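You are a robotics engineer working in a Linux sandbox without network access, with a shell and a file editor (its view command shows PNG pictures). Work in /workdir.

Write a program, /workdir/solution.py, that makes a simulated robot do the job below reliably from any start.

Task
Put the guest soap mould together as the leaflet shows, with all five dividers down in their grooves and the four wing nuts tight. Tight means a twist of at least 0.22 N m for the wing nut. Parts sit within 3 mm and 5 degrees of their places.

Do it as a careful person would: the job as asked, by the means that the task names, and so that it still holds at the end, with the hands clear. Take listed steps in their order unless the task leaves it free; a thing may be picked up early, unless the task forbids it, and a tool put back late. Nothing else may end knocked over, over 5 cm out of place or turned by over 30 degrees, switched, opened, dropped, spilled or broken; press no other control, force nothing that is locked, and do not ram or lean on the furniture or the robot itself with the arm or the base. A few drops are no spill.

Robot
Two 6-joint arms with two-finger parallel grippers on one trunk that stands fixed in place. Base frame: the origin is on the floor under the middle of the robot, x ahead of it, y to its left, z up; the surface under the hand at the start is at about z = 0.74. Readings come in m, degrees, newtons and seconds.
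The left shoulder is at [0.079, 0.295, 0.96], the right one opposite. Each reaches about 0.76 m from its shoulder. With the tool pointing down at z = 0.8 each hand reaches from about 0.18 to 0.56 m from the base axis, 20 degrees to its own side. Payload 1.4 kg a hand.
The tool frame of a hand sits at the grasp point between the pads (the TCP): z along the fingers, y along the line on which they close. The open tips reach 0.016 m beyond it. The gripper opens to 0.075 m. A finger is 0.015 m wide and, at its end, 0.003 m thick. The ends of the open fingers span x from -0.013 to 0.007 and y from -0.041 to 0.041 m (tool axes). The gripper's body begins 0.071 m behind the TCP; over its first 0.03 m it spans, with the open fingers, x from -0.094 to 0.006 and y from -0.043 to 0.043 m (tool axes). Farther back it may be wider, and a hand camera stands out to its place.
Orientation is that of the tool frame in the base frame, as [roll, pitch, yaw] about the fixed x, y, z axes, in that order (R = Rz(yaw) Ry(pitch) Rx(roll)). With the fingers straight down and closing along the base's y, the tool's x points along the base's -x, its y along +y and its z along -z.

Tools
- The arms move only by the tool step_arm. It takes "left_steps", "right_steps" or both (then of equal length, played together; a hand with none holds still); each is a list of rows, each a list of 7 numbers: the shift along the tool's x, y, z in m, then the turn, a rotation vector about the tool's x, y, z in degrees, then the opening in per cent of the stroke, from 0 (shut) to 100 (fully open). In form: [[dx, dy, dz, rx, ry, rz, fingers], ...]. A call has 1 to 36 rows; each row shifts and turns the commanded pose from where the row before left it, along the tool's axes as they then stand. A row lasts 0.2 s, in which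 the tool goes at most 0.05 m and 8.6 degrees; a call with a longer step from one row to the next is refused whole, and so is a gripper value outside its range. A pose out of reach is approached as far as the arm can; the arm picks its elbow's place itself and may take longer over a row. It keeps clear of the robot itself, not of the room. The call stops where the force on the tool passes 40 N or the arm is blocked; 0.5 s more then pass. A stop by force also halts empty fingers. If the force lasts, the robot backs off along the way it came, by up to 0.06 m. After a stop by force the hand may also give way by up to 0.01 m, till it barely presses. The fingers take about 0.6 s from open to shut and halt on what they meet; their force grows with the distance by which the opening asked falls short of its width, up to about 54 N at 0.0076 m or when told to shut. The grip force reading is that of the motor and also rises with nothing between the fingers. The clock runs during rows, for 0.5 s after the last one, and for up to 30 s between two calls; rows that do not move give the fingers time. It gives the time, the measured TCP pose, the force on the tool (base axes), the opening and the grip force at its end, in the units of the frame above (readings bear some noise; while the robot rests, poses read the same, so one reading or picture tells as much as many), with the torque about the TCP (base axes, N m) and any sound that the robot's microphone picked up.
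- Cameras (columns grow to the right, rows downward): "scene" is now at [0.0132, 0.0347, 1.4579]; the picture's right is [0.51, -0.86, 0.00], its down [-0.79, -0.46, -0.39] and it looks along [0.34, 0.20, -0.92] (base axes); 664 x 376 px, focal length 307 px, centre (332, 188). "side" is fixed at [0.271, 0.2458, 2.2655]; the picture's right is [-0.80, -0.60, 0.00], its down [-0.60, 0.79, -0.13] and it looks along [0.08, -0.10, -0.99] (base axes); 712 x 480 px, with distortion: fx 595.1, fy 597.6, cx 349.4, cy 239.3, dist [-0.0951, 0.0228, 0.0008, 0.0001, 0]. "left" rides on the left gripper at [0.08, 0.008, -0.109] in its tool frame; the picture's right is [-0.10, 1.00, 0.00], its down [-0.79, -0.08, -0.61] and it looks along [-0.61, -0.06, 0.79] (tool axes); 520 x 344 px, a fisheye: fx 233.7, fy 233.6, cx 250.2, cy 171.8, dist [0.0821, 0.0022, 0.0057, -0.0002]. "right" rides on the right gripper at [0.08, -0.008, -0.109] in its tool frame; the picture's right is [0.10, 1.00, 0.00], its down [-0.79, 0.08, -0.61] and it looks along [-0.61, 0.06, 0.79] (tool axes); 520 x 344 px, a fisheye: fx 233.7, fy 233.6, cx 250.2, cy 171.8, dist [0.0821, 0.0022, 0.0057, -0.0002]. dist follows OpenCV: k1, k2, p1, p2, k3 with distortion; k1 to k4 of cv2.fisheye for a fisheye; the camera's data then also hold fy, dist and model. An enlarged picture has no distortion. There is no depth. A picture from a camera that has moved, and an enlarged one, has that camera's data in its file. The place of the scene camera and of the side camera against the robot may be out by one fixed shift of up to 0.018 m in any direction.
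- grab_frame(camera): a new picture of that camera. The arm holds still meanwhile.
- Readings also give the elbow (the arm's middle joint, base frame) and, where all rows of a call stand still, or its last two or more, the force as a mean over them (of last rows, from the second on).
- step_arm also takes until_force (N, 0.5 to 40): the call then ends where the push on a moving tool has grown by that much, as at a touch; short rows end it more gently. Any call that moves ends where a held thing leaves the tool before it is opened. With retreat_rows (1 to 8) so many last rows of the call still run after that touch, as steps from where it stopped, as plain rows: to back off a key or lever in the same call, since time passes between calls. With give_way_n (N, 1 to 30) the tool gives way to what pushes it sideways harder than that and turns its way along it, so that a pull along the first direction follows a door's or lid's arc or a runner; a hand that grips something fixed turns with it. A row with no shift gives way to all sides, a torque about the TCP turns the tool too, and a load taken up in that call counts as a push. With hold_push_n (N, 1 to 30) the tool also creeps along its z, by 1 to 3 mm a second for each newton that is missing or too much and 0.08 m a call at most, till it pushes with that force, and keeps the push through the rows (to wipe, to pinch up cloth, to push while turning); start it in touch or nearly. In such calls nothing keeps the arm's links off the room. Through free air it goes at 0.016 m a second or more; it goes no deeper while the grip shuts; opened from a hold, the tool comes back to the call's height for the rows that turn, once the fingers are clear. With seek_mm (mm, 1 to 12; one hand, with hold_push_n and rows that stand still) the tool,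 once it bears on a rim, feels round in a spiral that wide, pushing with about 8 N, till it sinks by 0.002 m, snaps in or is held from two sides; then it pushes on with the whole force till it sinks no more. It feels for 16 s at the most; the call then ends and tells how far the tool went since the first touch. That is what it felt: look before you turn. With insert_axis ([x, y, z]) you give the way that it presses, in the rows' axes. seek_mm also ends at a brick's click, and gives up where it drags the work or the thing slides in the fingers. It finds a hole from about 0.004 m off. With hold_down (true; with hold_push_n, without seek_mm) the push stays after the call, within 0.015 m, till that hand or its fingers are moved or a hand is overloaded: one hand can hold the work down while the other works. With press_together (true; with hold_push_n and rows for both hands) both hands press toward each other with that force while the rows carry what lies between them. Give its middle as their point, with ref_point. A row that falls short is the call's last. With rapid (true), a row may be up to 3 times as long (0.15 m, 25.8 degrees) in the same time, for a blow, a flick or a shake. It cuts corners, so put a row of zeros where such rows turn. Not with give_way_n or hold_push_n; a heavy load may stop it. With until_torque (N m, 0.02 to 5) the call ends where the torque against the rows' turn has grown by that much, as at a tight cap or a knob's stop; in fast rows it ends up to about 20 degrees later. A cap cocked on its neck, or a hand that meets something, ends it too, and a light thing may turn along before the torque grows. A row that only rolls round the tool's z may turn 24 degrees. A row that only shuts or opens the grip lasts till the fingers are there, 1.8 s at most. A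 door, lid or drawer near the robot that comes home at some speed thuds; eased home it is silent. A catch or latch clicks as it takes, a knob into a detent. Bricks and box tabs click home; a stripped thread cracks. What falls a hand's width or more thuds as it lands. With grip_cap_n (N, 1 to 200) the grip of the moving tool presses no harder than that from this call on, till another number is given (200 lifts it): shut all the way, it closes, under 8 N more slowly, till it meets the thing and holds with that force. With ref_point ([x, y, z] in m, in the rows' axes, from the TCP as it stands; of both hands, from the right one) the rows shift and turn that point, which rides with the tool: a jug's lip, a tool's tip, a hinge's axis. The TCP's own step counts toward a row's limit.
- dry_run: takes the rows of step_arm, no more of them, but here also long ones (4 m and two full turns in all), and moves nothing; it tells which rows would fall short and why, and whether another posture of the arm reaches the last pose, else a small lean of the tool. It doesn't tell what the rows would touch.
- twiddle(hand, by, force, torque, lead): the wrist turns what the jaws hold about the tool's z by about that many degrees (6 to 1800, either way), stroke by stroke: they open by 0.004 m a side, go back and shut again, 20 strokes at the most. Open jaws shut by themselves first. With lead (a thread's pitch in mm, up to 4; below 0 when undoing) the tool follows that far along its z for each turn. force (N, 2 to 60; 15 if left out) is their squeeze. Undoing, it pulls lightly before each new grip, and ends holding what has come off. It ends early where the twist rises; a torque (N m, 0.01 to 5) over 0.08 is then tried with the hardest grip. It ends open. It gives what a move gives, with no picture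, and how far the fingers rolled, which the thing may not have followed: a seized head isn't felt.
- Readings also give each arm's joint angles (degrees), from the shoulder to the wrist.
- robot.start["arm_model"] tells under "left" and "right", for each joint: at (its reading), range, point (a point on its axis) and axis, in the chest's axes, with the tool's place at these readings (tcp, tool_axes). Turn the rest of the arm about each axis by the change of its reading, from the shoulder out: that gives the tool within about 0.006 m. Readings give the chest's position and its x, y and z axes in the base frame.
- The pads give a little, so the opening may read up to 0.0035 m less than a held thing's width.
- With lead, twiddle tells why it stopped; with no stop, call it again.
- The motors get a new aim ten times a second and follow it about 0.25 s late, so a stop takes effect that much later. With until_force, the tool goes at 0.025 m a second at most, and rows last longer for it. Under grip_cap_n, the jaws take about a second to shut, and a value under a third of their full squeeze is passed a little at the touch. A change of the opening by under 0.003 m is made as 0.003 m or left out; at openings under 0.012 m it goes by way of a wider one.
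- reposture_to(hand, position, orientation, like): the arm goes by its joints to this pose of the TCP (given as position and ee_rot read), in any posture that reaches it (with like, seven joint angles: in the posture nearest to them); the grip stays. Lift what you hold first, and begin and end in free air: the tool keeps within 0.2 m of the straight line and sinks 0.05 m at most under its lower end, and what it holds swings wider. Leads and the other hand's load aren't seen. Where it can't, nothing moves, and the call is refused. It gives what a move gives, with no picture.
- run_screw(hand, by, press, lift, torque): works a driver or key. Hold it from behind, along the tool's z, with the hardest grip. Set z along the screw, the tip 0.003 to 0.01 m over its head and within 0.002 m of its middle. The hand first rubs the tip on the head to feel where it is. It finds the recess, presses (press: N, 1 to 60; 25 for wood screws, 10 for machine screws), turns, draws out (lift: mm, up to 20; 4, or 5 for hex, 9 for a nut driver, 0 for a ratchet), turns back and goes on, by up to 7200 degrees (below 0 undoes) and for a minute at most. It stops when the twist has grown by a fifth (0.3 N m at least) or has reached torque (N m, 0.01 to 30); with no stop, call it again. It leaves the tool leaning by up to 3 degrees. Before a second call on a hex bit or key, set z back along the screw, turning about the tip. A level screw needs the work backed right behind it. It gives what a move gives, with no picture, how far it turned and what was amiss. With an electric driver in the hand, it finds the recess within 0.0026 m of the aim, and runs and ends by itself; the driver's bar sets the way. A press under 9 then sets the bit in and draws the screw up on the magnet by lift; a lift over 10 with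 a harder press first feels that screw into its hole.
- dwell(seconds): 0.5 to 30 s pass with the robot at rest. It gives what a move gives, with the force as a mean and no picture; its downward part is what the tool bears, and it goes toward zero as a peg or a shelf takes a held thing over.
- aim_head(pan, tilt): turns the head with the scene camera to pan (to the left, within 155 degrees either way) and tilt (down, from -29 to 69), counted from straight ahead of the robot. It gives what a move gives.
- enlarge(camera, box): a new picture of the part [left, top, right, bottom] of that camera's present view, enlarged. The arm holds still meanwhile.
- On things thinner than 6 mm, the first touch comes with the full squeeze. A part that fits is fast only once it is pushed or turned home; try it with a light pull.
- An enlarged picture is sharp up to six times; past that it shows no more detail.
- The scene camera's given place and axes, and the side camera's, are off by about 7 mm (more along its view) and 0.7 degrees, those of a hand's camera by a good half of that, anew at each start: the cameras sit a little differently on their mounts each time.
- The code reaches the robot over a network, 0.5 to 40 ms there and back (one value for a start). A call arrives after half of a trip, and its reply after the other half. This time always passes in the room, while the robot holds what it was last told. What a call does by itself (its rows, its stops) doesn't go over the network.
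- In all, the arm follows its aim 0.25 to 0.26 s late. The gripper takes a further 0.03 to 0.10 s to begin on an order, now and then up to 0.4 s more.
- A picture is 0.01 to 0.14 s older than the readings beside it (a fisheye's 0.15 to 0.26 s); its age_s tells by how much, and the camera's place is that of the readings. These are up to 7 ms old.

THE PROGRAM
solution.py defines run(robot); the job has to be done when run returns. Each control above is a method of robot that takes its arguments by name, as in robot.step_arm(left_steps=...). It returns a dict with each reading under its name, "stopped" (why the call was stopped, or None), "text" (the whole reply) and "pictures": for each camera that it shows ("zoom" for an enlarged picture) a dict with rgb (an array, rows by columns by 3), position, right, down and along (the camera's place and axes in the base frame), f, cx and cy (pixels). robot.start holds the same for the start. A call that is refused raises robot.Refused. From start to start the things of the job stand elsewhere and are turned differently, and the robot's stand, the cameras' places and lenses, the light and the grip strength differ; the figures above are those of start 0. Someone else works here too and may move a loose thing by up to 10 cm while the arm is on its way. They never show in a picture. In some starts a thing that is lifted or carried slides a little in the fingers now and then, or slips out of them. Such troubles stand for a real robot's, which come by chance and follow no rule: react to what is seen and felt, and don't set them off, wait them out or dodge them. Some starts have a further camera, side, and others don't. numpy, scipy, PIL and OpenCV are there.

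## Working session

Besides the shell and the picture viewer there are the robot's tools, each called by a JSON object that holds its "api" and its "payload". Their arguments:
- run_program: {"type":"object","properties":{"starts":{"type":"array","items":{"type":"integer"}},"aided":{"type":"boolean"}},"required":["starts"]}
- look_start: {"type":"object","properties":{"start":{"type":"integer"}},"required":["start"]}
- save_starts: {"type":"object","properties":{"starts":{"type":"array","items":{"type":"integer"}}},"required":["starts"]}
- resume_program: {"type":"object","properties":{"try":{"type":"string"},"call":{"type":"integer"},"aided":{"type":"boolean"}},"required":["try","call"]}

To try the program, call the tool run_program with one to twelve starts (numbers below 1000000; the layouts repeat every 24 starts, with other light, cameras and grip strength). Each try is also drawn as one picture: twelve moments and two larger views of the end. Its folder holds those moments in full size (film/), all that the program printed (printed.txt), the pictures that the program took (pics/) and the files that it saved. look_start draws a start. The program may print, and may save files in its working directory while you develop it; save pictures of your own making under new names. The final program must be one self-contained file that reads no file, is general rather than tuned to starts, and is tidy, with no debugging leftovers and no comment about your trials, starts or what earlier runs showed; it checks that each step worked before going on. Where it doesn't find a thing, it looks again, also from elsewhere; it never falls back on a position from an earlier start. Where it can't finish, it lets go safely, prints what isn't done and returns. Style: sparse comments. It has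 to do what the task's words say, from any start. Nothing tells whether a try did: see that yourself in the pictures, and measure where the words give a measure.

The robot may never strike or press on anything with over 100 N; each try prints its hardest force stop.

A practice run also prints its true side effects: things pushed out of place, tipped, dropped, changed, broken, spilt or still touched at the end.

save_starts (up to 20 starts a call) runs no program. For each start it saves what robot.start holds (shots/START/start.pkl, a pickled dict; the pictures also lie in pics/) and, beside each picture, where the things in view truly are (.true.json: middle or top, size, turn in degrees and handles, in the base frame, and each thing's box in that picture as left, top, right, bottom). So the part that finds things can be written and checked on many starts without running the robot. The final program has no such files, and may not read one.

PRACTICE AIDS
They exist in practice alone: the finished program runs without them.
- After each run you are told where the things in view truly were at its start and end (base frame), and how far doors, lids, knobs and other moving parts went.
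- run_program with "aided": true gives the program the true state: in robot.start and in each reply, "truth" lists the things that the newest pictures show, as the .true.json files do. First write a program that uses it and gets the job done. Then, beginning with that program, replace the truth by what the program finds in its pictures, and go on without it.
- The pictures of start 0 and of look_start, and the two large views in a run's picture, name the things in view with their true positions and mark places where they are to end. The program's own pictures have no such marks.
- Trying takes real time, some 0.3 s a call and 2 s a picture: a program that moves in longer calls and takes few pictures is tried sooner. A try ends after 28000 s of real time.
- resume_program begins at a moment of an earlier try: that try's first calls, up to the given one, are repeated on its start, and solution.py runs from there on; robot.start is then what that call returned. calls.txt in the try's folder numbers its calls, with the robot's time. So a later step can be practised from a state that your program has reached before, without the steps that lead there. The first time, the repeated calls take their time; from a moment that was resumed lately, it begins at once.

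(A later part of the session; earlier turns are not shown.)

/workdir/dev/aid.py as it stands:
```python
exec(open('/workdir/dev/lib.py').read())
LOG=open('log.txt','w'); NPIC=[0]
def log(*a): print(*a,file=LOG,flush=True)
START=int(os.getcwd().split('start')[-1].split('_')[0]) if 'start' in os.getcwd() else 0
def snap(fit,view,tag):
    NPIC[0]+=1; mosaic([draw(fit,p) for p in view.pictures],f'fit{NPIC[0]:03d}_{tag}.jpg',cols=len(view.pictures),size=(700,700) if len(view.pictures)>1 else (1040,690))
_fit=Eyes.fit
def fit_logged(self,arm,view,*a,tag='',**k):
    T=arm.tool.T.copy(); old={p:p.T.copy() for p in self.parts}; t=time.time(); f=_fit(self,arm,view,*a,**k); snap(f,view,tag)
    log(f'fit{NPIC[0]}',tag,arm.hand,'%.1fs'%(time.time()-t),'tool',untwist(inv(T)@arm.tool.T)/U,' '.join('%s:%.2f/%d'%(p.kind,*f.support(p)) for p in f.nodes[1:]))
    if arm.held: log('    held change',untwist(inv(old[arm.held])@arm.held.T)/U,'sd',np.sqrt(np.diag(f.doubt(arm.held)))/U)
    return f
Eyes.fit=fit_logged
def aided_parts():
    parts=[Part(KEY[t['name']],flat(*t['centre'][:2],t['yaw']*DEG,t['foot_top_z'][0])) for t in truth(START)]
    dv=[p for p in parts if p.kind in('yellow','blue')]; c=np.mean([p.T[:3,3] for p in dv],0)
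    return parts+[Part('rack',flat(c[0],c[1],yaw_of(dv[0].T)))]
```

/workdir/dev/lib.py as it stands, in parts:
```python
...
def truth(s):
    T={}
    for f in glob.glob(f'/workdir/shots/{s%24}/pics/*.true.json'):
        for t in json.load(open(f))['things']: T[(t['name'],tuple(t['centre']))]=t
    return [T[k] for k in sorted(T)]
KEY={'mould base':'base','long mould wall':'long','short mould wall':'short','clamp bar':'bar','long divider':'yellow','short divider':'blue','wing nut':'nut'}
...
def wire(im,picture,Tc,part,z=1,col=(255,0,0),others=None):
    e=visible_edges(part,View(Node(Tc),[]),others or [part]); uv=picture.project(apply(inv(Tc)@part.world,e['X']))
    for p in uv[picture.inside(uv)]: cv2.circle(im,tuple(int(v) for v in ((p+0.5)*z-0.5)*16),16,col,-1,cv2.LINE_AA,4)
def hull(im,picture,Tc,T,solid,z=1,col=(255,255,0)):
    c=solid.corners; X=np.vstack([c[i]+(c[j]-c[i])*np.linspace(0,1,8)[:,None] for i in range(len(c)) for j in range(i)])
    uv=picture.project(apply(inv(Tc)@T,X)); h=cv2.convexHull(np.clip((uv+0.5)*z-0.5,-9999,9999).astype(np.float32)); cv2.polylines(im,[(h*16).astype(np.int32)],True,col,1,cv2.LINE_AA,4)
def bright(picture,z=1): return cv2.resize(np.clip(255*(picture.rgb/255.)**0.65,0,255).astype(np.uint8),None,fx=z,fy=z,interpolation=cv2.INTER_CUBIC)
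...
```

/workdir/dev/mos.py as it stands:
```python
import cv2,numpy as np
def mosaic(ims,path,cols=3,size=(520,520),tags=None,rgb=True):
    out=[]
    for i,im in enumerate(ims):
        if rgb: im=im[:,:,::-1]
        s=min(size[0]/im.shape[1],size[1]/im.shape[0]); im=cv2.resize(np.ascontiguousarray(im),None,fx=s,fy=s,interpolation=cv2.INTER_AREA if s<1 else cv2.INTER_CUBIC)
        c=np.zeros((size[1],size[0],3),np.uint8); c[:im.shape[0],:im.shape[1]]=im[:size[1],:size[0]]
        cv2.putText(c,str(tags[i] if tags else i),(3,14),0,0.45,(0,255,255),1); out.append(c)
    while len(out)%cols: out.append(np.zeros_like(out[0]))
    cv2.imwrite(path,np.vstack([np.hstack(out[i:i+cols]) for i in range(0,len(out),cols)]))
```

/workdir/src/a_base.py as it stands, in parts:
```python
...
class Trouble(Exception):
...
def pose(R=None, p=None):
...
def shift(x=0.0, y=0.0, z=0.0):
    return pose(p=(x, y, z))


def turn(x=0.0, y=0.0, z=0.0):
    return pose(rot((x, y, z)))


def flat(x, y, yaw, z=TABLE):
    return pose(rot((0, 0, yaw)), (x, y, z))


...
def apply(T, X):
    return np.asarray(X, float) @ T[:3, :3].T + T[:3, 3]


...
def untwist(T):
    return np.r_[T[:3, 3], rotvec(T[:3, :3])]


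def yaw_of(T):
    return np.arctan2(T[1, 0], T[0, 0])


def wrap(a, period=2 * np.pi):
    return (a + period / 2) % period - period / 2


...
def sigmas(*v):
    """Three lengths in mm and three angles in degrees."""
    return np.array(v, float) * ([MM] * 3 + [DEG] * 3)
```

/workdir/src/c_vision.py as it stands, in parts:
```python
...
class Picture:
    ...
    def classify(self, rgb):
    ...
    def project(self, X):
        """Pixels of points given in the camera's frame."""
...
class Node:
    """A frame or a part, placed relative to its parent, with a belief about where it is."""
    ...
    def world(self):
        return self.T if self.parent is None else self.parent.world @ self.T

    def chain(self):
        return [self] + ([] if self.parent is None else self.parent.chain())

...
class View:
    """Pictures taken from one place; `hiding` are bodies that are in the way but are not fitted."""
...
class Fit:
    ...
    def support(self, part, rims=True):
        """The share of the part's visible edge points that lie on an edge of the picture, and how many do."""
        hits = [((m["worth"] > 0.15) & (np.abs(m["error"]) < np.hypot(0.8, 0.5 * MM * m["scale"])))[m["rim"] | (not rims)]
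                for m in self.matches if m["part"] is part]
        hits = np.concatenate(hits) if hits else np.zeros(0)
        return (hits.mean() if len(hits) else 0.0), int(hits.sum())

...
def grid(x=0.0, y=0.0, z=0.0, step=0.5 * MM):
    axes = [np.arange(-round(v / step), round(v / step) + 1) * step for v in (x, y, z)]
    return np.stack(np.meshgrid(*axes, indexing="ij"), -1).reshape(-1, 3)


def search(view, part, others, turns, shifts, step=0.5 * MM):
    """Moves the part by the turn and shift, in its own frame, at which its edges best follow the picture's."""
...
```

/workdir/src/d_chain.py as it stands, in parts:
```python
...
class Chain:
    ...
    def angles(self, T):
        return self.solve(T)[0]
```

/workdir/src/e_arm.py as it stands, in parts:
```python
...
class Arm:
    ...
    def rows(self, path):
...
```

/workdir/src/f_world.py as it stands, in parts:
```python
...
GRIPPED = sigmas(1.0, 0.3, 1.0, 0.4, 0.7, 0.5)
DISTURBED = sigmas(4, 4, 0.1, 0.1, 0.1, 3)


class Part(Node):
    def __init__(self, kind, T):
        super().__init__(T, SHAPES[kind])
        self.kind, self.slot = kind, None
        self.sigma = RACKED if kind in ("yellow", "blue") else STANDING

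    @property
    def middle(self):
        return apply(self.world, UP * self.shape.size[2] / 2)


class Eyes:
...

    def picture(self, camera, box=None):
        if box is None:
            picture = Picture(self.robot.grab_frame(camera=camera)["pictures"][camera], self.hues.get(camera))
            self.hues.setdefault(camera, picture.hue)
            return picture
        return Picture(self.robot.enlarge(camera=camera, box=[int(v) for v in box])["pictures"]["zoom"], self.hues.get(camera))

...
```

```bash
cd /workdir; cat runs/019*/log.txt | cut -c1-260
```

```text
0.05 0.765 0 0 left hand would fall short: row 21, 22, 23, 24, 25, 26, 27 (row 21: the arm would meet the robot's body; short by 0.012 m and 0.0 degrees; no clear posture reaches the last pose from here)
0.05 0.765 0 20 left hand would fall short: row 22, 23, 24, 25, 26, 27 (row 22: the arm would meet the robot's body; short by 0.011 m and 0.0 degrees; no clear posture reaches the last pose from here)
0.05 0.765 -90 0 left hand would fall short: row 15, 16, 17, 18, 19, 20, 21, 22, 23, 24, 25, 26, 27 (row 15: the arm would meet the robot's body; short by 0.008 m and 0.0 degrees; no clear posture reaches the last pose from here)
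0.05 0.765 -60 -15 left hand would fall short: row 15, 16, 17, 18, 19, 20, 21, 22, 23, 24, 25, 26, 27 (row 15: the arm would meet the robot's body; short by 0.01 m and 0.0 degrees; no clear posture reaches the last pose from here)
0.05 0.88 0 0 every row is in reach
0.05 0.88 0 20 left hand would fall short: row 1 (row 1: joint 4 at its end (1 is at the shoulder); short by 0.006 m and 1.0 degrees; another posture of the arm reaches the last pose)
0.05 0.88 -90 0 every row is in reach
0.05 0.88 -60 -15 every row is in reach
0.3 0.765 0 0 left hand would fall short: row 17, 18, 19, 20, 21, 22, 23, 24, 25, 26, 27 (row 17: the arm would meet the robot's body; short by 0.006 m and 0.0 degrees; no clear posture reaches the last pose from here)
0.3 0.765 0 20 left hand would fall short: row 22, 23, 24, 25, 26, 27 (row 22: the arm would meet the robot's body; short by 0.01 m and 0.0 degrees; no clear posture reaches the last pose from here)
0.3 0.765 -90 0 left hand would fall short: row 15, 16, 17, 18, 19, 20, 21, 22, 23, 24, 25, 26, 27 (row 15: the arm would meet the robot's body; short by 0.008 m and 0.0 degrees; no clear posture reaches the last pose from here)
0.3 0.765 90 0 left hand would fall short: row 15, 16, 17, 18, 19, 20, 21, 22, 23, 24, 25, 26, 27 (row 15: the arm would meet the robot's body; short by 0.008 m and 0.0 degrees; no clear posture reaches the last pose from here)
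0.3 0.765 -60 -15 left hand would fall short: row 15, 16, 17, 18, 19, 20, 21, 22, 23, 24, 25, 26, 27 (row 15: the arm would meet the robot's body; short by 0.01 m and 0.0 degrees; no clear posture reaches the last pose from here)
0.3 0.88 0 0 left hand would fall short: row 16, 17, 18, 19, 20, 21, 22, 23, 24, 25, 26, 27 (row 16: the arm would meet the robot's body; short by 0.011 m and 0.0 degrees; no clear posture reaches the last pose from here)
0.3 0.88 0 20 left hand would fall short: row 20, 21, 22, 23, 24, 25, 26, 27 (row 20: the arm would meet the robot's body; short by 0.004 m and 0.0 degrees; no clear posture reaches the last pose from here)
0.3 0.88 -90 0 left hand would fall short: row 19, 20, 21, 22, 23, 24, 25, 26, 27 (row 19: the arm would meet the robot's body; short by 0.008 m and 0.0 degrees; no clear posture reaches the last pose from here)
0.3 0.88 90 0 left hand would fall short: row 19, 20, 21, 22, 23, 24, 25, 26, 27 (row 19: the arm would meet the robot's body; short by 0.011 m and 0.0 degrees; no clear posture reaches the last pose from here)
0.3 0.88 -60 -15 left hand would fall short: row 19, 20, 21, 22, 23, 24, 25, 26, 27 (row 19: the arm would meet the robot's body; short by 0.011 m and 0.0 degrees; no clear posture reaches the last pose from here)
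0.5 0.765 0 0 every row is in reach
0.5 0.765 0 20 every row is in reach
0.5 0.765 90 0 every row is in reach
0.5 0.765 -60 -15 left hand would fall short: row 18, 19, 20, 21, 22, 23, 24, 25, 26, 27 (row 18: the arm would meet the robot's body; short by 0.009 m and 0.0 degrees; no clear posture reaches the last pose from here)
0.5 0.88 0 0 every row is in reach
0.5 0.88 0 20 every row is in reach
0.5 0.88 90 0 every row is in reach
0.5 0.88 -60 -15 left hand would fall short: row 19, 20, 21, 22, 23, 24, 25, 26, 27 (row 19: joint 6 at its end (1 is at the shoulder); short by 0.008 m and 0.0 degrees; no clear posture reaches the last pose from here; it does with the tool turned by [8.0, 28
```

```bash
cd /workdir; cat > solution.py <<'E'
exec(open('/workdir/dev/aid.py').read())
import re
def run(robot):
    L,R=arms=[Arm(robot,h) for h in HANDS]
    R.run([np.array([-75,0,83,97,0,0])*DEG])
    A=L; out=[]
    def probe(y,z,yaw,lean,roll):
        T=flat(0.34,y,yaw*DEG,z)@DOWN@turn(x=roll*DEG)@turn(y=lean*DEG)
        xs=np.arange(0.34,0.09,-0.01)
        if abs(A.chain.angles(T)[5])>117*DEG: return
        aim=A.aim; rows=A.rows([A.chain.angles(shift(x=x-0.34)@T) for x in xs]); A.aim=aim
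        t=robot.dry_run(left_steps=rows)['text']; m=re.search(r'\(row (\d+): ([^;]*); short by ([\d.]+)',t)
        x=xs[int(m[1])-1]+float(m[3]) if m else None
        log(y,z,yaw,lean,roll,'%.3f'%x if m else '-',m[2][-12:] if m else ''); out.append((T,x,m[2] if m else ''))
    for z in (0.75,0.765,0.78,0.795,0.81,0.825,0.84,0.86):
        for yaw,lean,roll in ((-90,0,0),(-90,0,15),(-90,0,-15),(0,0,0),(0,-25,0),(-45,0,0)): probe(0.08,z,yaw,lean,roll)
    for y in (0.15,0.2,0.25,0.3,0.35,0.4,0.44,0.48):
        for z in (0.77,0.88):
            for yaw,lean,roll in ((-80,0,0),(0,0,0)): probe(y,z,yaw,lean,roll)
    for roll in (-25,-15,-8,8,15,25): probe(0.3,0.775,-90,0,roll)
    pickle.dump(out,open('/workdir/data/body.pkl','wb'))
E
```

```text
(no output)
```

{"api": "run_program", "payload": {"starts": [2]}}

```text
start 2: the program ran to its end; ended at 5 s after 87 calls; force stops 0; side effects: none; picture: runs/020_start2/film.png
truly, at the start (base frame, m): mould base middle [0.484, 0.087, 0.783], turned 82.0 degrees; long mould wall middle [0.449, 0.258, 0.761], turned -177.0 degrees; short mould wall middle [0.371, 0.422, 0.761], turned 168.0 degrees; clamp bar middle [0.243, -0.068, 0.747], turned -93.0 degrees; long mould wall middle [0.42, 0.322, 0.761], turned 170.0 degrees; short mould wall middle [0.212, 0.289, 0.761], turned -86.0 degrees; clamp bar middle [0.313, 0.113, 0.747], turned -101.0 degrees; long divider middle [0.436, -0.12, 0.771], turned 23.0 degrees; long divider middle [0.449, -0.153, 0.771], turned 23.0 degrees; short divider middle [0.463, -0.185, 0.771], turned 23.0 degrees; short divider middle [0.477, -0.217, 0.771], turned 23.0 degrees; short divider middle [0.49, -0.249, 0.771], turned 23.0 degrees; wing nut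 middle [0.363, -0.241, 0.749], turned 96.0 degrees; wing nut middle [0.32, -0.106, 0.749], turned 104.0 degrees; wing nut middle [0.305, -0.159, 0.749], turned -120.0 degrees; wing nut middle [0.261, -0.24, 0.749], turned -97.0 degrees
truly, at the end (base frame, m): mould base middle [0.484, 0.087, 0.783], turned 82.0 degrees; long mould wall middle [0.449, 0.258, 0.761], turned -177.0 degrees; short mould wall middle [0.371, 0.422, 0.761], turned 168.0 degrees; clamp bar middle [0.243, -0.068, 0.747], turned -93.0 degrees; long mould wall middle [0.42, 0.322, 0.761], turned 170.0 degrees; short mould wall middle [0.212, 0.289, 0.761], turned -86.0 degrees; clamp bar middle [0.313, 0.113, 0.747], turned -101.0 degrees; long divider middle [0.436, -0.12, 0.771], turned 23.0 degrees; long divider middle [0.449, -0.153, 0.771], turned 23.0 degrees; short divider middle [0.463, -0.185, 0.771], turned 23.0 degrees; short divider middle [0.477, -0.217, 0.771], turned 23.0 degrees; short divider middle [0.49, -0.249, 0.771], turned 23.0 degrees; wing nut middle [0.363, -0.241, 0.749], turned 96.0 degrees; wing nut middle [0.32, -0.106, 0.749], turned 104.0 degrees; wing nut middle [0.305, -0.159, 0.749], turned -120.0 degrees; wing nut middle [0.261, -0.24, 0.749], turned -97.0 degrees
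```

```bash
cd /workdir; cat runs/020*/log.txt | sed "s/robot's body/B/" | paste - - - - - - 
```

```text
0.08 0.75 -90 0 0 0.228 B	0.08 0.75 -90 0 15 0.212 B	0.08 0.75 -90 0 -15 0.244 B	0.08 0.75 0 0 0 0.255 B	0.08 0.75 0 -25 0 0.308 B	0.08 0.75 -45 0 0 0.229 B
0.08 0.765 -90 0 0 0.228 B	0.08 0.765 -90 0 15 0.212 B	0.08 0.765 -90 0 -15 0.244 B	0.08 0.765 0 0 0 0.172 B	0.08 0.765 0 -25 0 0.309 B	0.08 0.765 -45 0 0 0.214 B
0.08 0.78 -90 0 0 0.228 B	0.08 0.78 -90 0 15 0.212 B	0.08 0.78 -90 0 -15 0.244 B	0.08 0.78 0 0 0 0.172 B	0.08 0.78 0 -25 0 0.309 B	0.08 0.78 -45 0 0 0.214 B
0.08 0.795 -90 0 0 0.228 B	0.08 0.795 -90 0 15 0.211 B	0.08 0.795 -90 0 -15 0.244 B	0.08 0.795 0 0 0 0.172 B	0.08 0.795 0 -25 0 0.301 B	0.08 0.795 -45 0 0 0.214 B
0.08 0.81 -90 0 0 0.225 B	0.08 0.81 -90 0 15 0.209 B	0.08 0.81 -90 0 -15 0.242 B	0.08 0.81 0 0 0 0.172 B	0.08 0.81 0 -25 0 0.194 B	0.08 0.81 -45 0 0 0.212 B
0.08 0.825 -90 0 0 0.218 B	0.08 0.825 -90 0 15 0.208 B	0.08 0.825 -90 0 -15 0.236 B	0.08 0.825 0 0 0 0.171 B	0.08 0.825 0 -25 0 0.188 B	0.08 0.825 -45 0 0 0.207 B
0.08 0.84 -90 0 0 0.212 B	0.08 0.84 -90 0 15 0.208 B	0.08 0.84 -90 0 -15 0.225 B	0.08 0.84 0 0 0 0.171 B	0.08 0.84 0 -25 0 0.180 B	0.08 0.84 -45 0 0 0.203 B
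0.08 0.86 -90 0 0 0.207 B	0.08 0.86 -90 0 15 0.208 B	0.08 0.86 -90 0 -15 0.211 B	0.08 0.86 0 0 0 0.171 B	0.08 0.86 0 -25 0 0.171 B	0.08 0.86 -45 0 0 0.199 B
0.15 0.77 -80 0 0 0.226 B	0.15 0.77 0 0 0 0.170 B	0.15 0.88 -80 0 0 0.107 B	0.15 0.88 0 0 0 - 	0.2 0.77 -80 0 0 0.226 B	0.2 0.77 0 0 0 0.184 B
0.2 0.88 -80 0 0 0.131 B	0.2 0.88 0 0 0 0.121 B	0.25 0.77 -80 0 0 0.226 B	0.25 0.77 0 0 0 0.197 B	0.25 0.88 -80 0 0 0.160 B	0.25 0.88 0 0 0 0.206 B
0.3 0.77 -80 0 0 0.226 B	0.3 0.77 0 0 0 0.205 B	0.3 0.88 -80 0 0 0.188 B	0.3 0.88 0 0 0 0.222 B	0.35 0.77 -80 0 0 0.226 B	0.35 0.77 0 0 0 0.197 B
0.35 0.88 -80 0 0 0.184 B	0.35 0.88 0 0 0 0.182 B	0.4 0.77 -80 0 0 0.226 B	0.4 0.77 0 0 0 0.171 B	0.4 0.88 -80 0 0 0.175 B	0.4 0.88 0 0 0 0.123 B
0.44 0.77 -80 0 0 0.226 B	0.44 0.77 0 0 0 0.171 B	0.44 0.88 -80 0 0 0.171 he shoulder)	0.44 0.88 0 0 0 - 	0.48 0.77 -80 0 0 0.225 he shoulder)	0.48 0.77 0 0 0 0.171 B
0.48 0.88 -80 0 0 0.225 he shoulder)	0.48 0.88 0 0 0 - 	0.3 0.775 -90 0 -25 0.251 he shoulder)	0.3 0.775 -90 0 -15 0.244 B	0.3 0.775 -90 0 -8 0.236 B	0.3 0.775 -90 0 8 0.219 B
0.3 0.775 -90 0 15 0.212 B	0.3 0.775 -90 0 25 0.204 B				
```

```bash
cd /workdir
python3 - <<'E'
import pickle
d=pickle.load(open('/workdir/data/survey3.pkl','rb'))
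for p in [d['full']]+d['tiles']: print(p['rgb'].shape,p['f'],p.get('fy'),p['cx'],p['cy'],p['position'],p['rgb'].mean())
E
cat dev/t2.py; cat dev/t5.py | head -30; ls runs/00[3-9]* runs/01[0-6]*_start0 | grep -c .; grep -l -i "stud\|drag" runs/*/solution.py
```

```text
(376, 664, 3) 290.2 None 332.0 188.0 [0.0339 0.0214 1.4697] 102.8691521404768
(376, 664, 3) 866.1 None 990.7 561.0 [0.0339 0.0214 1.4697] 112.24378231009143
(376, 664, 3) 866.1 None 332.0 561.0 [0.0339 0.0214 1.4697] 121.44095931598736
(376, 664, 3) 866.1 None -326.7 561.0 [0.0339 0.0214 1.4697] 111.32469906220628
(376, 664, 3) 866.1 None 990.7 188.0 [0.0339 0.0214 1.4697] 91.57556155472956
(376, 664, 3) 866.1 None 332.0 188.0 [0.0339 0.0214 1.4697] 102.06022627745023
(376, 664, 3) 866.1 None -326.7 188.0 [0.0339 0.0214 1.4697] 115.97160316799112
(376, 664, 3) 866.1 None 990.7 -185.0 [0.0339 0.0214 1.4697] 71.16931689524054
(376, 664, 3) 866.1 None 332.0 -185.0 [0.0339 0.0214 1.4697] 68.36012534179271
(376, 664, 3) 866.1 None -326.7 -185.0 [0.0339 0.0214 1.4697] 103.49992923822951
exec(open('/workdir/dev/lib.py').read())
res={}
for s in (0,2,4):
    d=pickle.load(open(f'/workdir/data/survey{s}.pkl','rb'))
    parts=add_rack([p for p in true_parts(truth(s),S) if p.shape.name!='wing nut'],S)
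    full=Picture(d['full']); tiles=[Picture(t,full.hue) for t in d['tiles']]
    cam=Node(full.given.copy()); swing_onto(View(cam,[full]),parts,cam,3*DEG); v=View(cam,tiles)
    Fit([v],parts,{cam:sigmas(20,20,20,2,2,2)},reaches=(8,4,2))
    for p in parts:
        if 'wall' in p.shape.name and s==0:
            sc=[]
            for k in (0,1):
                f=Fit([v],[p],{p:sigmas(2,2,0.01,0.01,0.01,2)},parts,reaches=(2,1)); sc.append(f.support(p,False)[0]); p.T=p.T@turn(z=np.pi)
            print(np.array(sc))
    f=Fit([v],parts,{cam:sigmas(20,20,20,2,2,2),**{p:sigmas(1,1,0.01,0.01,0.01,1) for p in parts}},reaches=(3,2,1,0.5))
    print(s,untwist(inv(full.given)@cam.T)/U,np.array([f.support(p)[0] for p in parts]))
    out=[]; mount={}
    for h in HANDS:
        pics=[Picture(x[3]) for x in d['hand'] if x[0]==h]
        c=Node(MOUNT[h].copy()); fs=[Node(shift(y=k*0.0749/2),FINGERS[k]) for k in (-1,1)]
        Fit([View(c,pics)],fs,{c:sigmas(4,4,8,.01,.01,.01)},reaches=(5,3,2,1,0.5)); mount[h]=c.T; print(untwist(inv(MOUNT[h])@c.T)/U)
    for i,(h,cmd,r,shot) in enumerate(d['hand']):
        pic=Picture(shot); tool=Node(read_pose(r,h)); c=Node(mount[h],parent=tool)
        hv=View(c,[pic],[(Node(shift(y=k*0.0749/2),parent=tool),so) for k in (-1,1) for so in FINGERS[k].solids]+[(tool,PALM)])
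        swing_onto(hv,parts,tool)
        g=Fit([hv],parts,{tool:sigmas(20,20,20,5,5,5)},reaches=(10,6,4,2,1,0.5))
        n=sum(g.support(p)[1] for p in parts); tot=sum(m['rim'].sum() for m in g.matches)
        out.append((h,cmd,r,tool.T,g.cov,n,tot))
    print(np.array([o[5]/o[6] for o in out]))
    res[s]=(d['start'],out,mount)
pickle.dump(res,open('/workdir/data/handfits.pkl','wb'))
exec(open('/workdir/dev/lib.py').read())
R={h:[] for h in HANDS}
for s in range(24):
    st=pickle.load(open(f'/workdir/shots/{s}/start.pkl','rb'))
    for h in HANDS:
        p=Picture(st['pictures'][h]); best=None
        for d in (-8,0,8):
            cam=Node(MOUNT[h]@shift(z=d*MM)); fs=[Node(shift(y=k*0.0749/2),FINGERS[k]) for k in (-1,1)]
            f=Fit([View(cam,[p])],fs,{cam:(sigmas(4,4,8,.3,.3,.3),MOUNT[h])},reaches=(5,3,2,1,0.5)); n=sum(f.support(x)[1] for x in fs)
            if best is None or n>best[0]: best=(n,untwist(inv(MOUNT[h])@cam.T)/U)
        R[h].append(np.r_[best[0],best[1][:3]])
for h in HANDS:
    r=np.array(R[h]); print(h,r.T.round(1)); ok=r[:,0]>100; print(r[ok].mean(0),r[ok].std(0))
d=pickle.load(open('/workdir/data/survey0.pkl','rb'))
from kin import Kin,qread
for h in HANDS:
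    K=Kin(d['start'],h)
    a=np.array([untwist(inv(read_pose(r,h))@Picture(p).given)/U for hh,c,r,p in d['hand'] if hh==h]); print(a.mean(0),a.std(0))
    a=np.array([untwist(inv(K.fk(qread(r,h)))@Picture(p).given)/U for hh,c,r,p in d['hand'] if hh==h]); print(a.mean(0),a.std(0))
    a=np.array([untwist(inv(K.fk(qread(r,h)))@read_pose(r,h))/U for hh,c,r,p in d['hand'] if hh==h]); print(a.mean(0),a.std(0))
r=d['hand'][0][2]; print(r['text']); print(repr(r['left_position']),r['left_ee_rot'],r['left_joint angles'],d['hand'][0][3]['position'].tolist(),d['hand'][0][3]['right'].tolist()); print(d['start']['arm_model']['left'])
101
runs/008_start5/solution.py
runs/009_start0/solution.py
runs/017_start0/solution.py
```

```bash
cd /workdir; cat > src/g_survey.py <<'E'


# ---------------------------------------------------------------- the view from the head

CELL = 2 * MM
CORNER = np.array([-0.1, -0.6])
CELLS = CORNER + CELL * np.moveaxis(np.mgrid[:560, :750], 0, -1)
COUNTS = dict(base=1, long=2, short=2, yellow=2, blue=3, bar=2, nut=4)
SLIDING = sigmas(4, 4, 0.01, 0.01, 0.01, 3)


def lookup(image, X):
    index = ((X[..., :2] - CORNER) / CELL + 0.5).astype(int)
    return image[np.clip(index[..., 0], 0, image.shape[0] - 1), np.clip(index[..., 1], 0, image.shape[1] - 1)]


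def fill(image, uv, value):
    cv2.fillConvexPoly(image, cv2.convexHull((np.clip(uv, -9999, 9999) * 16).astype(np.int32)), value, shift=4)


def paint(image, X, value):
    fill(image, (X[:, 1::-1] - CORNER[::-1]) / CELL, value)


def disc(radius):
    n = int(round(radius / CELL))
    return (np.hypot(*np.mgrid[-n:n + 1, -n:n + 1]) <= n + 0.45).astype(np.uint8)


def depth_inside(mask):
    return cv2.distanceTransform(mask.astype(np.uint8), cv2.DIST_L2, 5) * CELL


def rectangles(field, length, width, most=6):
    """Flat poses at which a rectangle of this size best matches the field, with their scores."""
    every = 1 + int(width / 0.04)
    seeds = CELLS[::every, ::every][field[::every, ::every] > 0.4]
    seeds = seeds[::1 + len(seeds) // 6000]
    if not len(seeds):
        return []
    xs, out = np.linspace(-0.47, 0.47, 12) * length, 3 * MM + every * CELL
    inner = [(x, y * max(width / 2 - CELL * every, 0)) for x in xs for y in (-1, 1)]
    sides = [(x, y * (width / 2 + out)) for x in xs for y in (-1, 1)]
    ends = [(x * (length / 2 + out), y * width) for x in (-1, 1) for y in (-0.3, 0, 0.3)]
    points = np.array(inner + sides + ends)
    weights = np.r_[[1 / 24] * 24, [-0.6 / 24] * 24, [-0.4 / 6] * 6]
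    yaws = np.arange(0, 180, 3 if width > 8 * MM else 1.5) * DEG
    scores = np.array([lookup(field, seeds[:, None] + points @ rot(yaw * UP)[:2, :2].T) @ weights for yaw in yaws])
    yaws, scores = yaws[scores.argmax(0)], scores.max(0)
    found = []
    while len(found) < most and scores.max() > 0.3:
        k = scores.argmax()
        T = flat(*seeds[k], yaws[k])
        found.append((T, scores[k]))
        local = np.abs((seeds - seeds[k]) @ T[:2, :2])
        scores[(local[:, 0] < 0.6 * length) & (local[:, 1] < width / 2 + out)] = 0
    return found


class Survey:
    """Finds the parts, the table top and what else stands on it."""

    def __init__(self, eyes):
        self.eyes, self.parts = eyes, eyes.parts
        self.camera = None

    def look(self):
        whole = self.eyes.picture("scene")
        w, h = whole.size // 3
        canvas = np.zeros((3 * whole.size[1], 3 * whole.size[0], 3), np.float32)
        focal, centre = 3 * whole.focal, 3 * whole.centre + 1
        for box in [(i * w, j * h, i * w + w + 1, j * h + h + 1) for j in range(3) for i in range(3)]:
            tile = self.eyes.robot.enlarge(camera="scene", box=[int(v) for v in box])["pictures"]["zoom"]
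            k = focal[0] / tile["f"]
            M = np.c_[k * np.eye(2), centre - k * (np.array([tile["cx"], tile["cy"]]) - 0.5)]
            cv2.warpAffine(tile["rgb"].astype(np.float32), M, canvas.shape[1::-1], canvas, cv2.INTER_LINEAR, cv2.BORDER_TRANSPARENT)
        self.picture = Picture(dict(tile, rgb=canvas, f=focal[0], cx=centre[0] + 0.5, cy=centre[1] + 0.5), whole.hue)
        self.camera = self.camera or Node(whole.given)
        self.view = View(self.camera, [self.picture], [body for arm in self.eyes.arms for body in arm.bodies])

    def pixels(self, X):
        return self.picture.project(apply(inv(self.camera.T), X))

    def from_above(self, image, z):
        uv = self.pixels(np.dstack([CELLS, np.full(CELLS.shape[:2], TABLE + z)])).astype(np.float32)
        return cv2.remap(image, uv[..., 0], uv[..., 1], cv2.INTER_LINEAR)

    def colours(self, z):
        return self.picture.classify(self.from_above(self.picture.rgb, z))

    def footprints(self, colour, low, high):
        """Where an upright column of this colour could stand, apart from the parts already found."""
        field = np.min([self.colours(z)[..., colour] for z in np.linspace(low, high, 2 + int((high - low) / 0.014))], 0)
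        for part in self.parts:
            if part.shape.colour == colour:
                paint(field, apply(part.world, part.shape.hull.corners), 0.0)
        return field * self.table

    def find_table(self):
        green = cv2.morphologyEx((self.colours(0)[..., GREEN] > 0.6).astype(np.uint8), cv2.MORPH_OPEN, disc(5 * MM))
        count, labels, stats, _ = cv2.connectedComponentsWithStats(cv2.dilate(green, disc(14 * MM)))
        if count < 2:
            raise Trouble("the table is not in view")
        self.table = np.zeros_like(green)
        paint(self.table, CELLS[(labels == 1 + stats[1:, cv2.CC_STAT_AREA].argmax()) & (green > 0)], 1)

    def match(self, part, others, reaches=(5, 3, 2, 1)):
        """Fits a part that lies on the table; tells how well its outline and all its edges agree with the picture."""
        fit = Fit([self.view], [part], {part: level(part, SLIDING)}, others, reaches)
        return fit.support(part)[0], fit.support(part, False)[0]

    def find(self, kind):
        shape = SHAPES[kind]
        length, width, height = shape.size
        floor = RACK_FLOOR if kind in DIVIDERS else 0.0
        field = self.footprints(shape.colour, floor + (0.018 if floor else 0.003), floor + height - 0.003)
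        found = []
        for T, score in rectangles(field, length, width):
            trials = [Part(kind, T @ flat(0, 0, yaw, floor)) for yaw in ((0, np.pi) if kind in WALLS else (0,))]
            (outline, edges), part = max(((self.match(p, self.parts), p) for p in trials), key=lambda t: t[0][1])
            if outline > 0.35:
                found.append((score + outline, part))
        missing = COUNTS[kind] - len(self.eyes.of(kind))
        self.parts += [part for _, part in sorted(found, key=lambda f: -f[0])[:missing]]

    def unexplained(self, z):
        """The cells that show neither the table nor a known part."""
        known = np.zeros(self.picture.rgb.shape[:2], np.uint8)
        for part in self.parts:
            for solid in part.shape.solids:
                fill(known, self.pixels(apply(part.world, solid.corners)), 1)
        known = self.from_above(cv2.dilate(known, np.ones((7, 7), np.uint8)), z)
        return (self.colours(z)[..., GREEN] < 0.35) & (known == 0) & (self.table > 0)

    def find_nuts(self):
        odd = self.unexplained(6 * MM).astype(np.uint8)
        count, labels, stats, _ = cv2.connectedComponentsWithStats(cv2.dilate(odd, disc(2 * MM)))
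        found = []
        for i in range(1, count):
            spots = CELLS[(labels == i) & (odd > 0)] if max(stats[i, 2:4]) * CELL < 0.055 else []
            if len(spots) > 12:
                nut = Part("nut", flat(*spots.mean(0), 0))
                score = search(self.view, nut, self.parts, [turn(z=a * DEG) for a in range(0, 180, 10)], grid(0.009, 0.009, 0, MM), MM)
                if score > 0.3:
                    found.append((score, nut))
        self.parts += [nut for _, nut in sorted(found, key=lambda f: -f[0])[:COUNTS["nut"] - len(self.eyes.of("nut"))]]

    def find_rack(self):
        dividers = self.eyes.of("yellow") + self.eyes.of("blue")
        if len(dividers) == 5 and not self.eyes.of("rack"):
            across = dividers[0].middle + dividers[1].middle - 2 * np.mean([p.middle for p in dividers], 0)
            self.parts.append(Part("rack", flat(*np.mean([p.middle for p in dividers], 0)[:2], np.arctan2(-across[0], across[1]))))

    def align(self, spread):
        """The parts' known sizes and the flat table tell the camera's height and tilt."""
        parts = [p for p in self.parts if p.kind != "nut"]
        loose = {p: level(p, SLIDING * spread) for p in parts}
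        loose[self.camera] = level(self.camera, sigmas(0.01, 0.01, 12, 0.8, 0.8, 0.01)), self.picture.given
        Fit([self.view], parts, loose, reaches=(4, 3, 2, 1, 1))

    def find_clutter(self):
        """Heights of everything else: pink card lies flat, small things are low, large ones may stand up steeply."""
        odd = cv2.morphologyEx(self.unexplained(0).astype(np.uint8), cv2.MORPH_OPEN, disc(3 * MM))
        odd = cv2.morphologyEx(odd, cv2.MORPH_CLOSE, disc(8 * MM))
        colours = self.colours(0)
        count, labels, stats, _ = cv2.connectedComponentsWithStats(odd)
        height = np.where(depth_inside(1 - self.table) > 0.04, 0.05, 0.0)
        for i in range(1, count):
            blob = labels == i
            if stats[i, cv2.CC_STAT_AREA] * CELL ** 2 < 0.008:
                height[blob] = 0.035
            else:
                pink = cv2.blur(colours[..., OTHER], (15, 15)) > 0.5
                height[blob] = np.where(pink, 0.008, 0.02 + 3 * depth_inside(blob & ~pink | (self.table == 0)))[blob]
        x, y = np.moveaxis(CELLS, -1, 0)
        height[(x < 0.167) & (np.abs(y) < 0.44)] = 0.115
        height[np.hypot(x, y) < 0.06] = 0.7
        for arm in self.eyes.arms:
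            height[np.linalg.norm(CELLS - arm.chain.root[:2], axis=-1) < 0.085] = 0.35
        self.clutter = (TABLE + np.minimum(height, 0.7)).astype(np.float32)

    def run(self):
        first = self.camera is None
        self.look()
        self.find_table()
        for kind in COUNTS:
            if kind != "nut" and len(self.eyes.of(kind)) < COUNTS[kind]:
                self.find(kind)
        self.find_rack()
        if first:
            self.align(3)
            self.find_table()
        self.find_nuts()
        self.find_clutter()
E
python3 - <<'E'
import re
p='/workdir/src/f_world.py'; s=open(p).read()
s=s.replace('''DISTURBED = sigmas(4, 4, 0.1, 0.1, 0.1, 3)
''','''DISTURBED = sigmas(4, 4, 0.1, 0.1, 0.1, 3)
WALLS, DIVIDERS = ("long", "short"), ("yellow", "blue")


def level(node, sigma):
    """The covariance, in the node's own axes, of sigmas given in the table's axes."""
    A = np.kron(np.eye(2), node.world[:3, :3].T)
    return A @ np.diag(sigma ** 2) @ A.T
''').replace('kind in ("yellow", "blue")','kind in DIVIDERS').replace('''    def picture(self, camera, box=None):''','''    def of(self, kind):
        return [part for part in self.parts if part.kind == kind]

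    def picture(self, camera, box=None):''')
open(p,'w').write(s)
p='/workdir/src/g_survey.py'; s=open(p).read()
s=s.replace('''        field = self.footprints(shape.colour, floor + (0.018 if floor else 0.003), floor + height - 0.003)''','''        field = self.footprints(shape.colour, 0.024 if floor else min(0.004 + 0.012 * (kind == "base"), height), floor + height - 0.003)''')
open(p,'w').write(s)
E
cat > dev/fake.py <<'E'
exec(open('/workdir/dev/lib.py').read())
class Fake:
    def __init__(s,n):
        s.d=pickle.load(open(f'/workdir/data/survey{n}.pkl','rb')); s.start=pickle.load(open(f'/workdir/shots/{n}/start.pkl','rb')); s.k=0
    def grab_frame(s,camera): s.k=0; return dict(pictures=dict(scene=s.d['full']))
    def enlarge(s,camera,box): s.k+=1; return dict(pictures=dict(zoom=s.d['tiles'][s.k-1]))
def parked(robot):
    arms=[Arm(robot,h) for h in HANDS]
    for a,k in zip(arms,(1,-1)): a.q=np.array([75*k,0,83,97,0,0])*DEG; a.tool.T=a.aim=a.chain.pose(a.q)
    return arms
def overlay(sv):
    im=bright(sv.picture)
    for p in sv.parts: wire(im,sv.picture,sv.camera.T,p,others=sv.parts)
    uv=sv.pixels(np.array([p.middle for p in sv.parts])); lo=np.maximum(uv.min(0)-130,0).astype(int); hi=(uv.max(0)+130).astype(int)
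    return im[lo[1]:hi[1],lo[0]:hi[0]]
E
cat > dev/t7.py <<'E'
exec(open('/workdir/dev/fake.py').read())
ims=[];hs=[];N=list(map(int,sys.argv[1:])) or range(24)
for n in N:
    r=Fake(n); eyes=Eyes(r,parked(r)); sv=Survey(eyes); t=time.time(); sv.run(); t=time.time()-t
    E=[];miss=[]
    for th in truth(n):
        k=KEY[th['name']]; c=[p for p in eyes.of(k) if np.linalg.norm(p.middle[:2]-th['centre'][:2])<0.03]
        if not c: miss.append(k); continue
        p=min(c,key=lambda p:np.linalg.norm(p.middle[:2]-th['centre'][:2])); E.append((k,*((p.middle[:2]-th['centre'][:2])/MM),wrap(yaw_of(p.T)-th['yaw']*DEG,2*np.pi if k in WALLS else np.pi)/DEG))
    e=np.array([x[1:] for x in E]); m=np.median(e,0); d=e-m
    print(n,'%.1fs'%t,'n',len(eyes.parts),'miss',miss,'off',m,'bad',[(x[0],*np.round(v).astype(int).tolist()) for x,v in zip(E,d) if max(abs(v[:2]))>5 or abs(v[2])>(12 if x[0]=='nut' else 2.5)],'cam',(untwist(sv.camera.T@inv(sv.picture.given))/U)[3:5],'%.0f'%((sv.camera.T-sv.picture.given)[2,3]/MM),flush=True)
    ims.append(overlay(sv)); h=np.clip((sv.clutter-TABLE)/0.2,0,1)**0.5*255; hs.append(np.dstack([h,sv.table*80+h*0.5,h*0])[::-1,::-1].astype(np.uint8))
    pickle.dump(([(p.kind,p.T) for p in eyes.parts],sv.clutter,sv.table),open(f'/workdir/data/found{n}.pkl','wb'))
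mosaic(ims[:6],'/workdir/pics/a.png',cols=2,size=(900,560),tags=list(N)); mosaic(hs,'/workdir/pics/b.png',cols=4,size=(375,280),tags=list(N))
E
python3 dev/t7.py 0 1 2 3 4 5
```

```text
0 15.9s n 17 miss ['yellow', 'yellow'] off [ 8.76 -8.45  0.3 ] bad [] cam [0.32 0.49] 5
1 9.3s n 15 miss ['yellow'] off [13.24  8.1   0.39] bad [] cam [0.29 0.38] 9
2 9.6s n 17 miss [] off [-17.5    0.04   0.01] bad [('long', 0, 2, 180), ('short', 0, 2, 180), ('nut', 0, 0, -14)] cam [ 0.6  -0.27] 19
3 10.3s n 17 miss ['yellow', 'yellow'] off [-13.73  -1.03  -0.08] bad [('short', 0, 0, 180), ('short', 0, 1, 180)] cam [-0.07 -0.18] 2
4 9.5s n 17 miss [] off [  4.4  -10.27  -0.31] bad [('yellow', -28, 5, 0), ('yellow', -8, 1, 0), ('long', 2, 0, 180), ('long', 1, 0, 180), ('short', 3, 1, 180), ('nut', 0, -2, -29)] cam [-0.44  0.18] 22
5 9.0s n 17 miss [] off [-18.72   5.65   0.13] bad [('short', -1, 2, -180)] cam [-0.22 -0.51] -6
```

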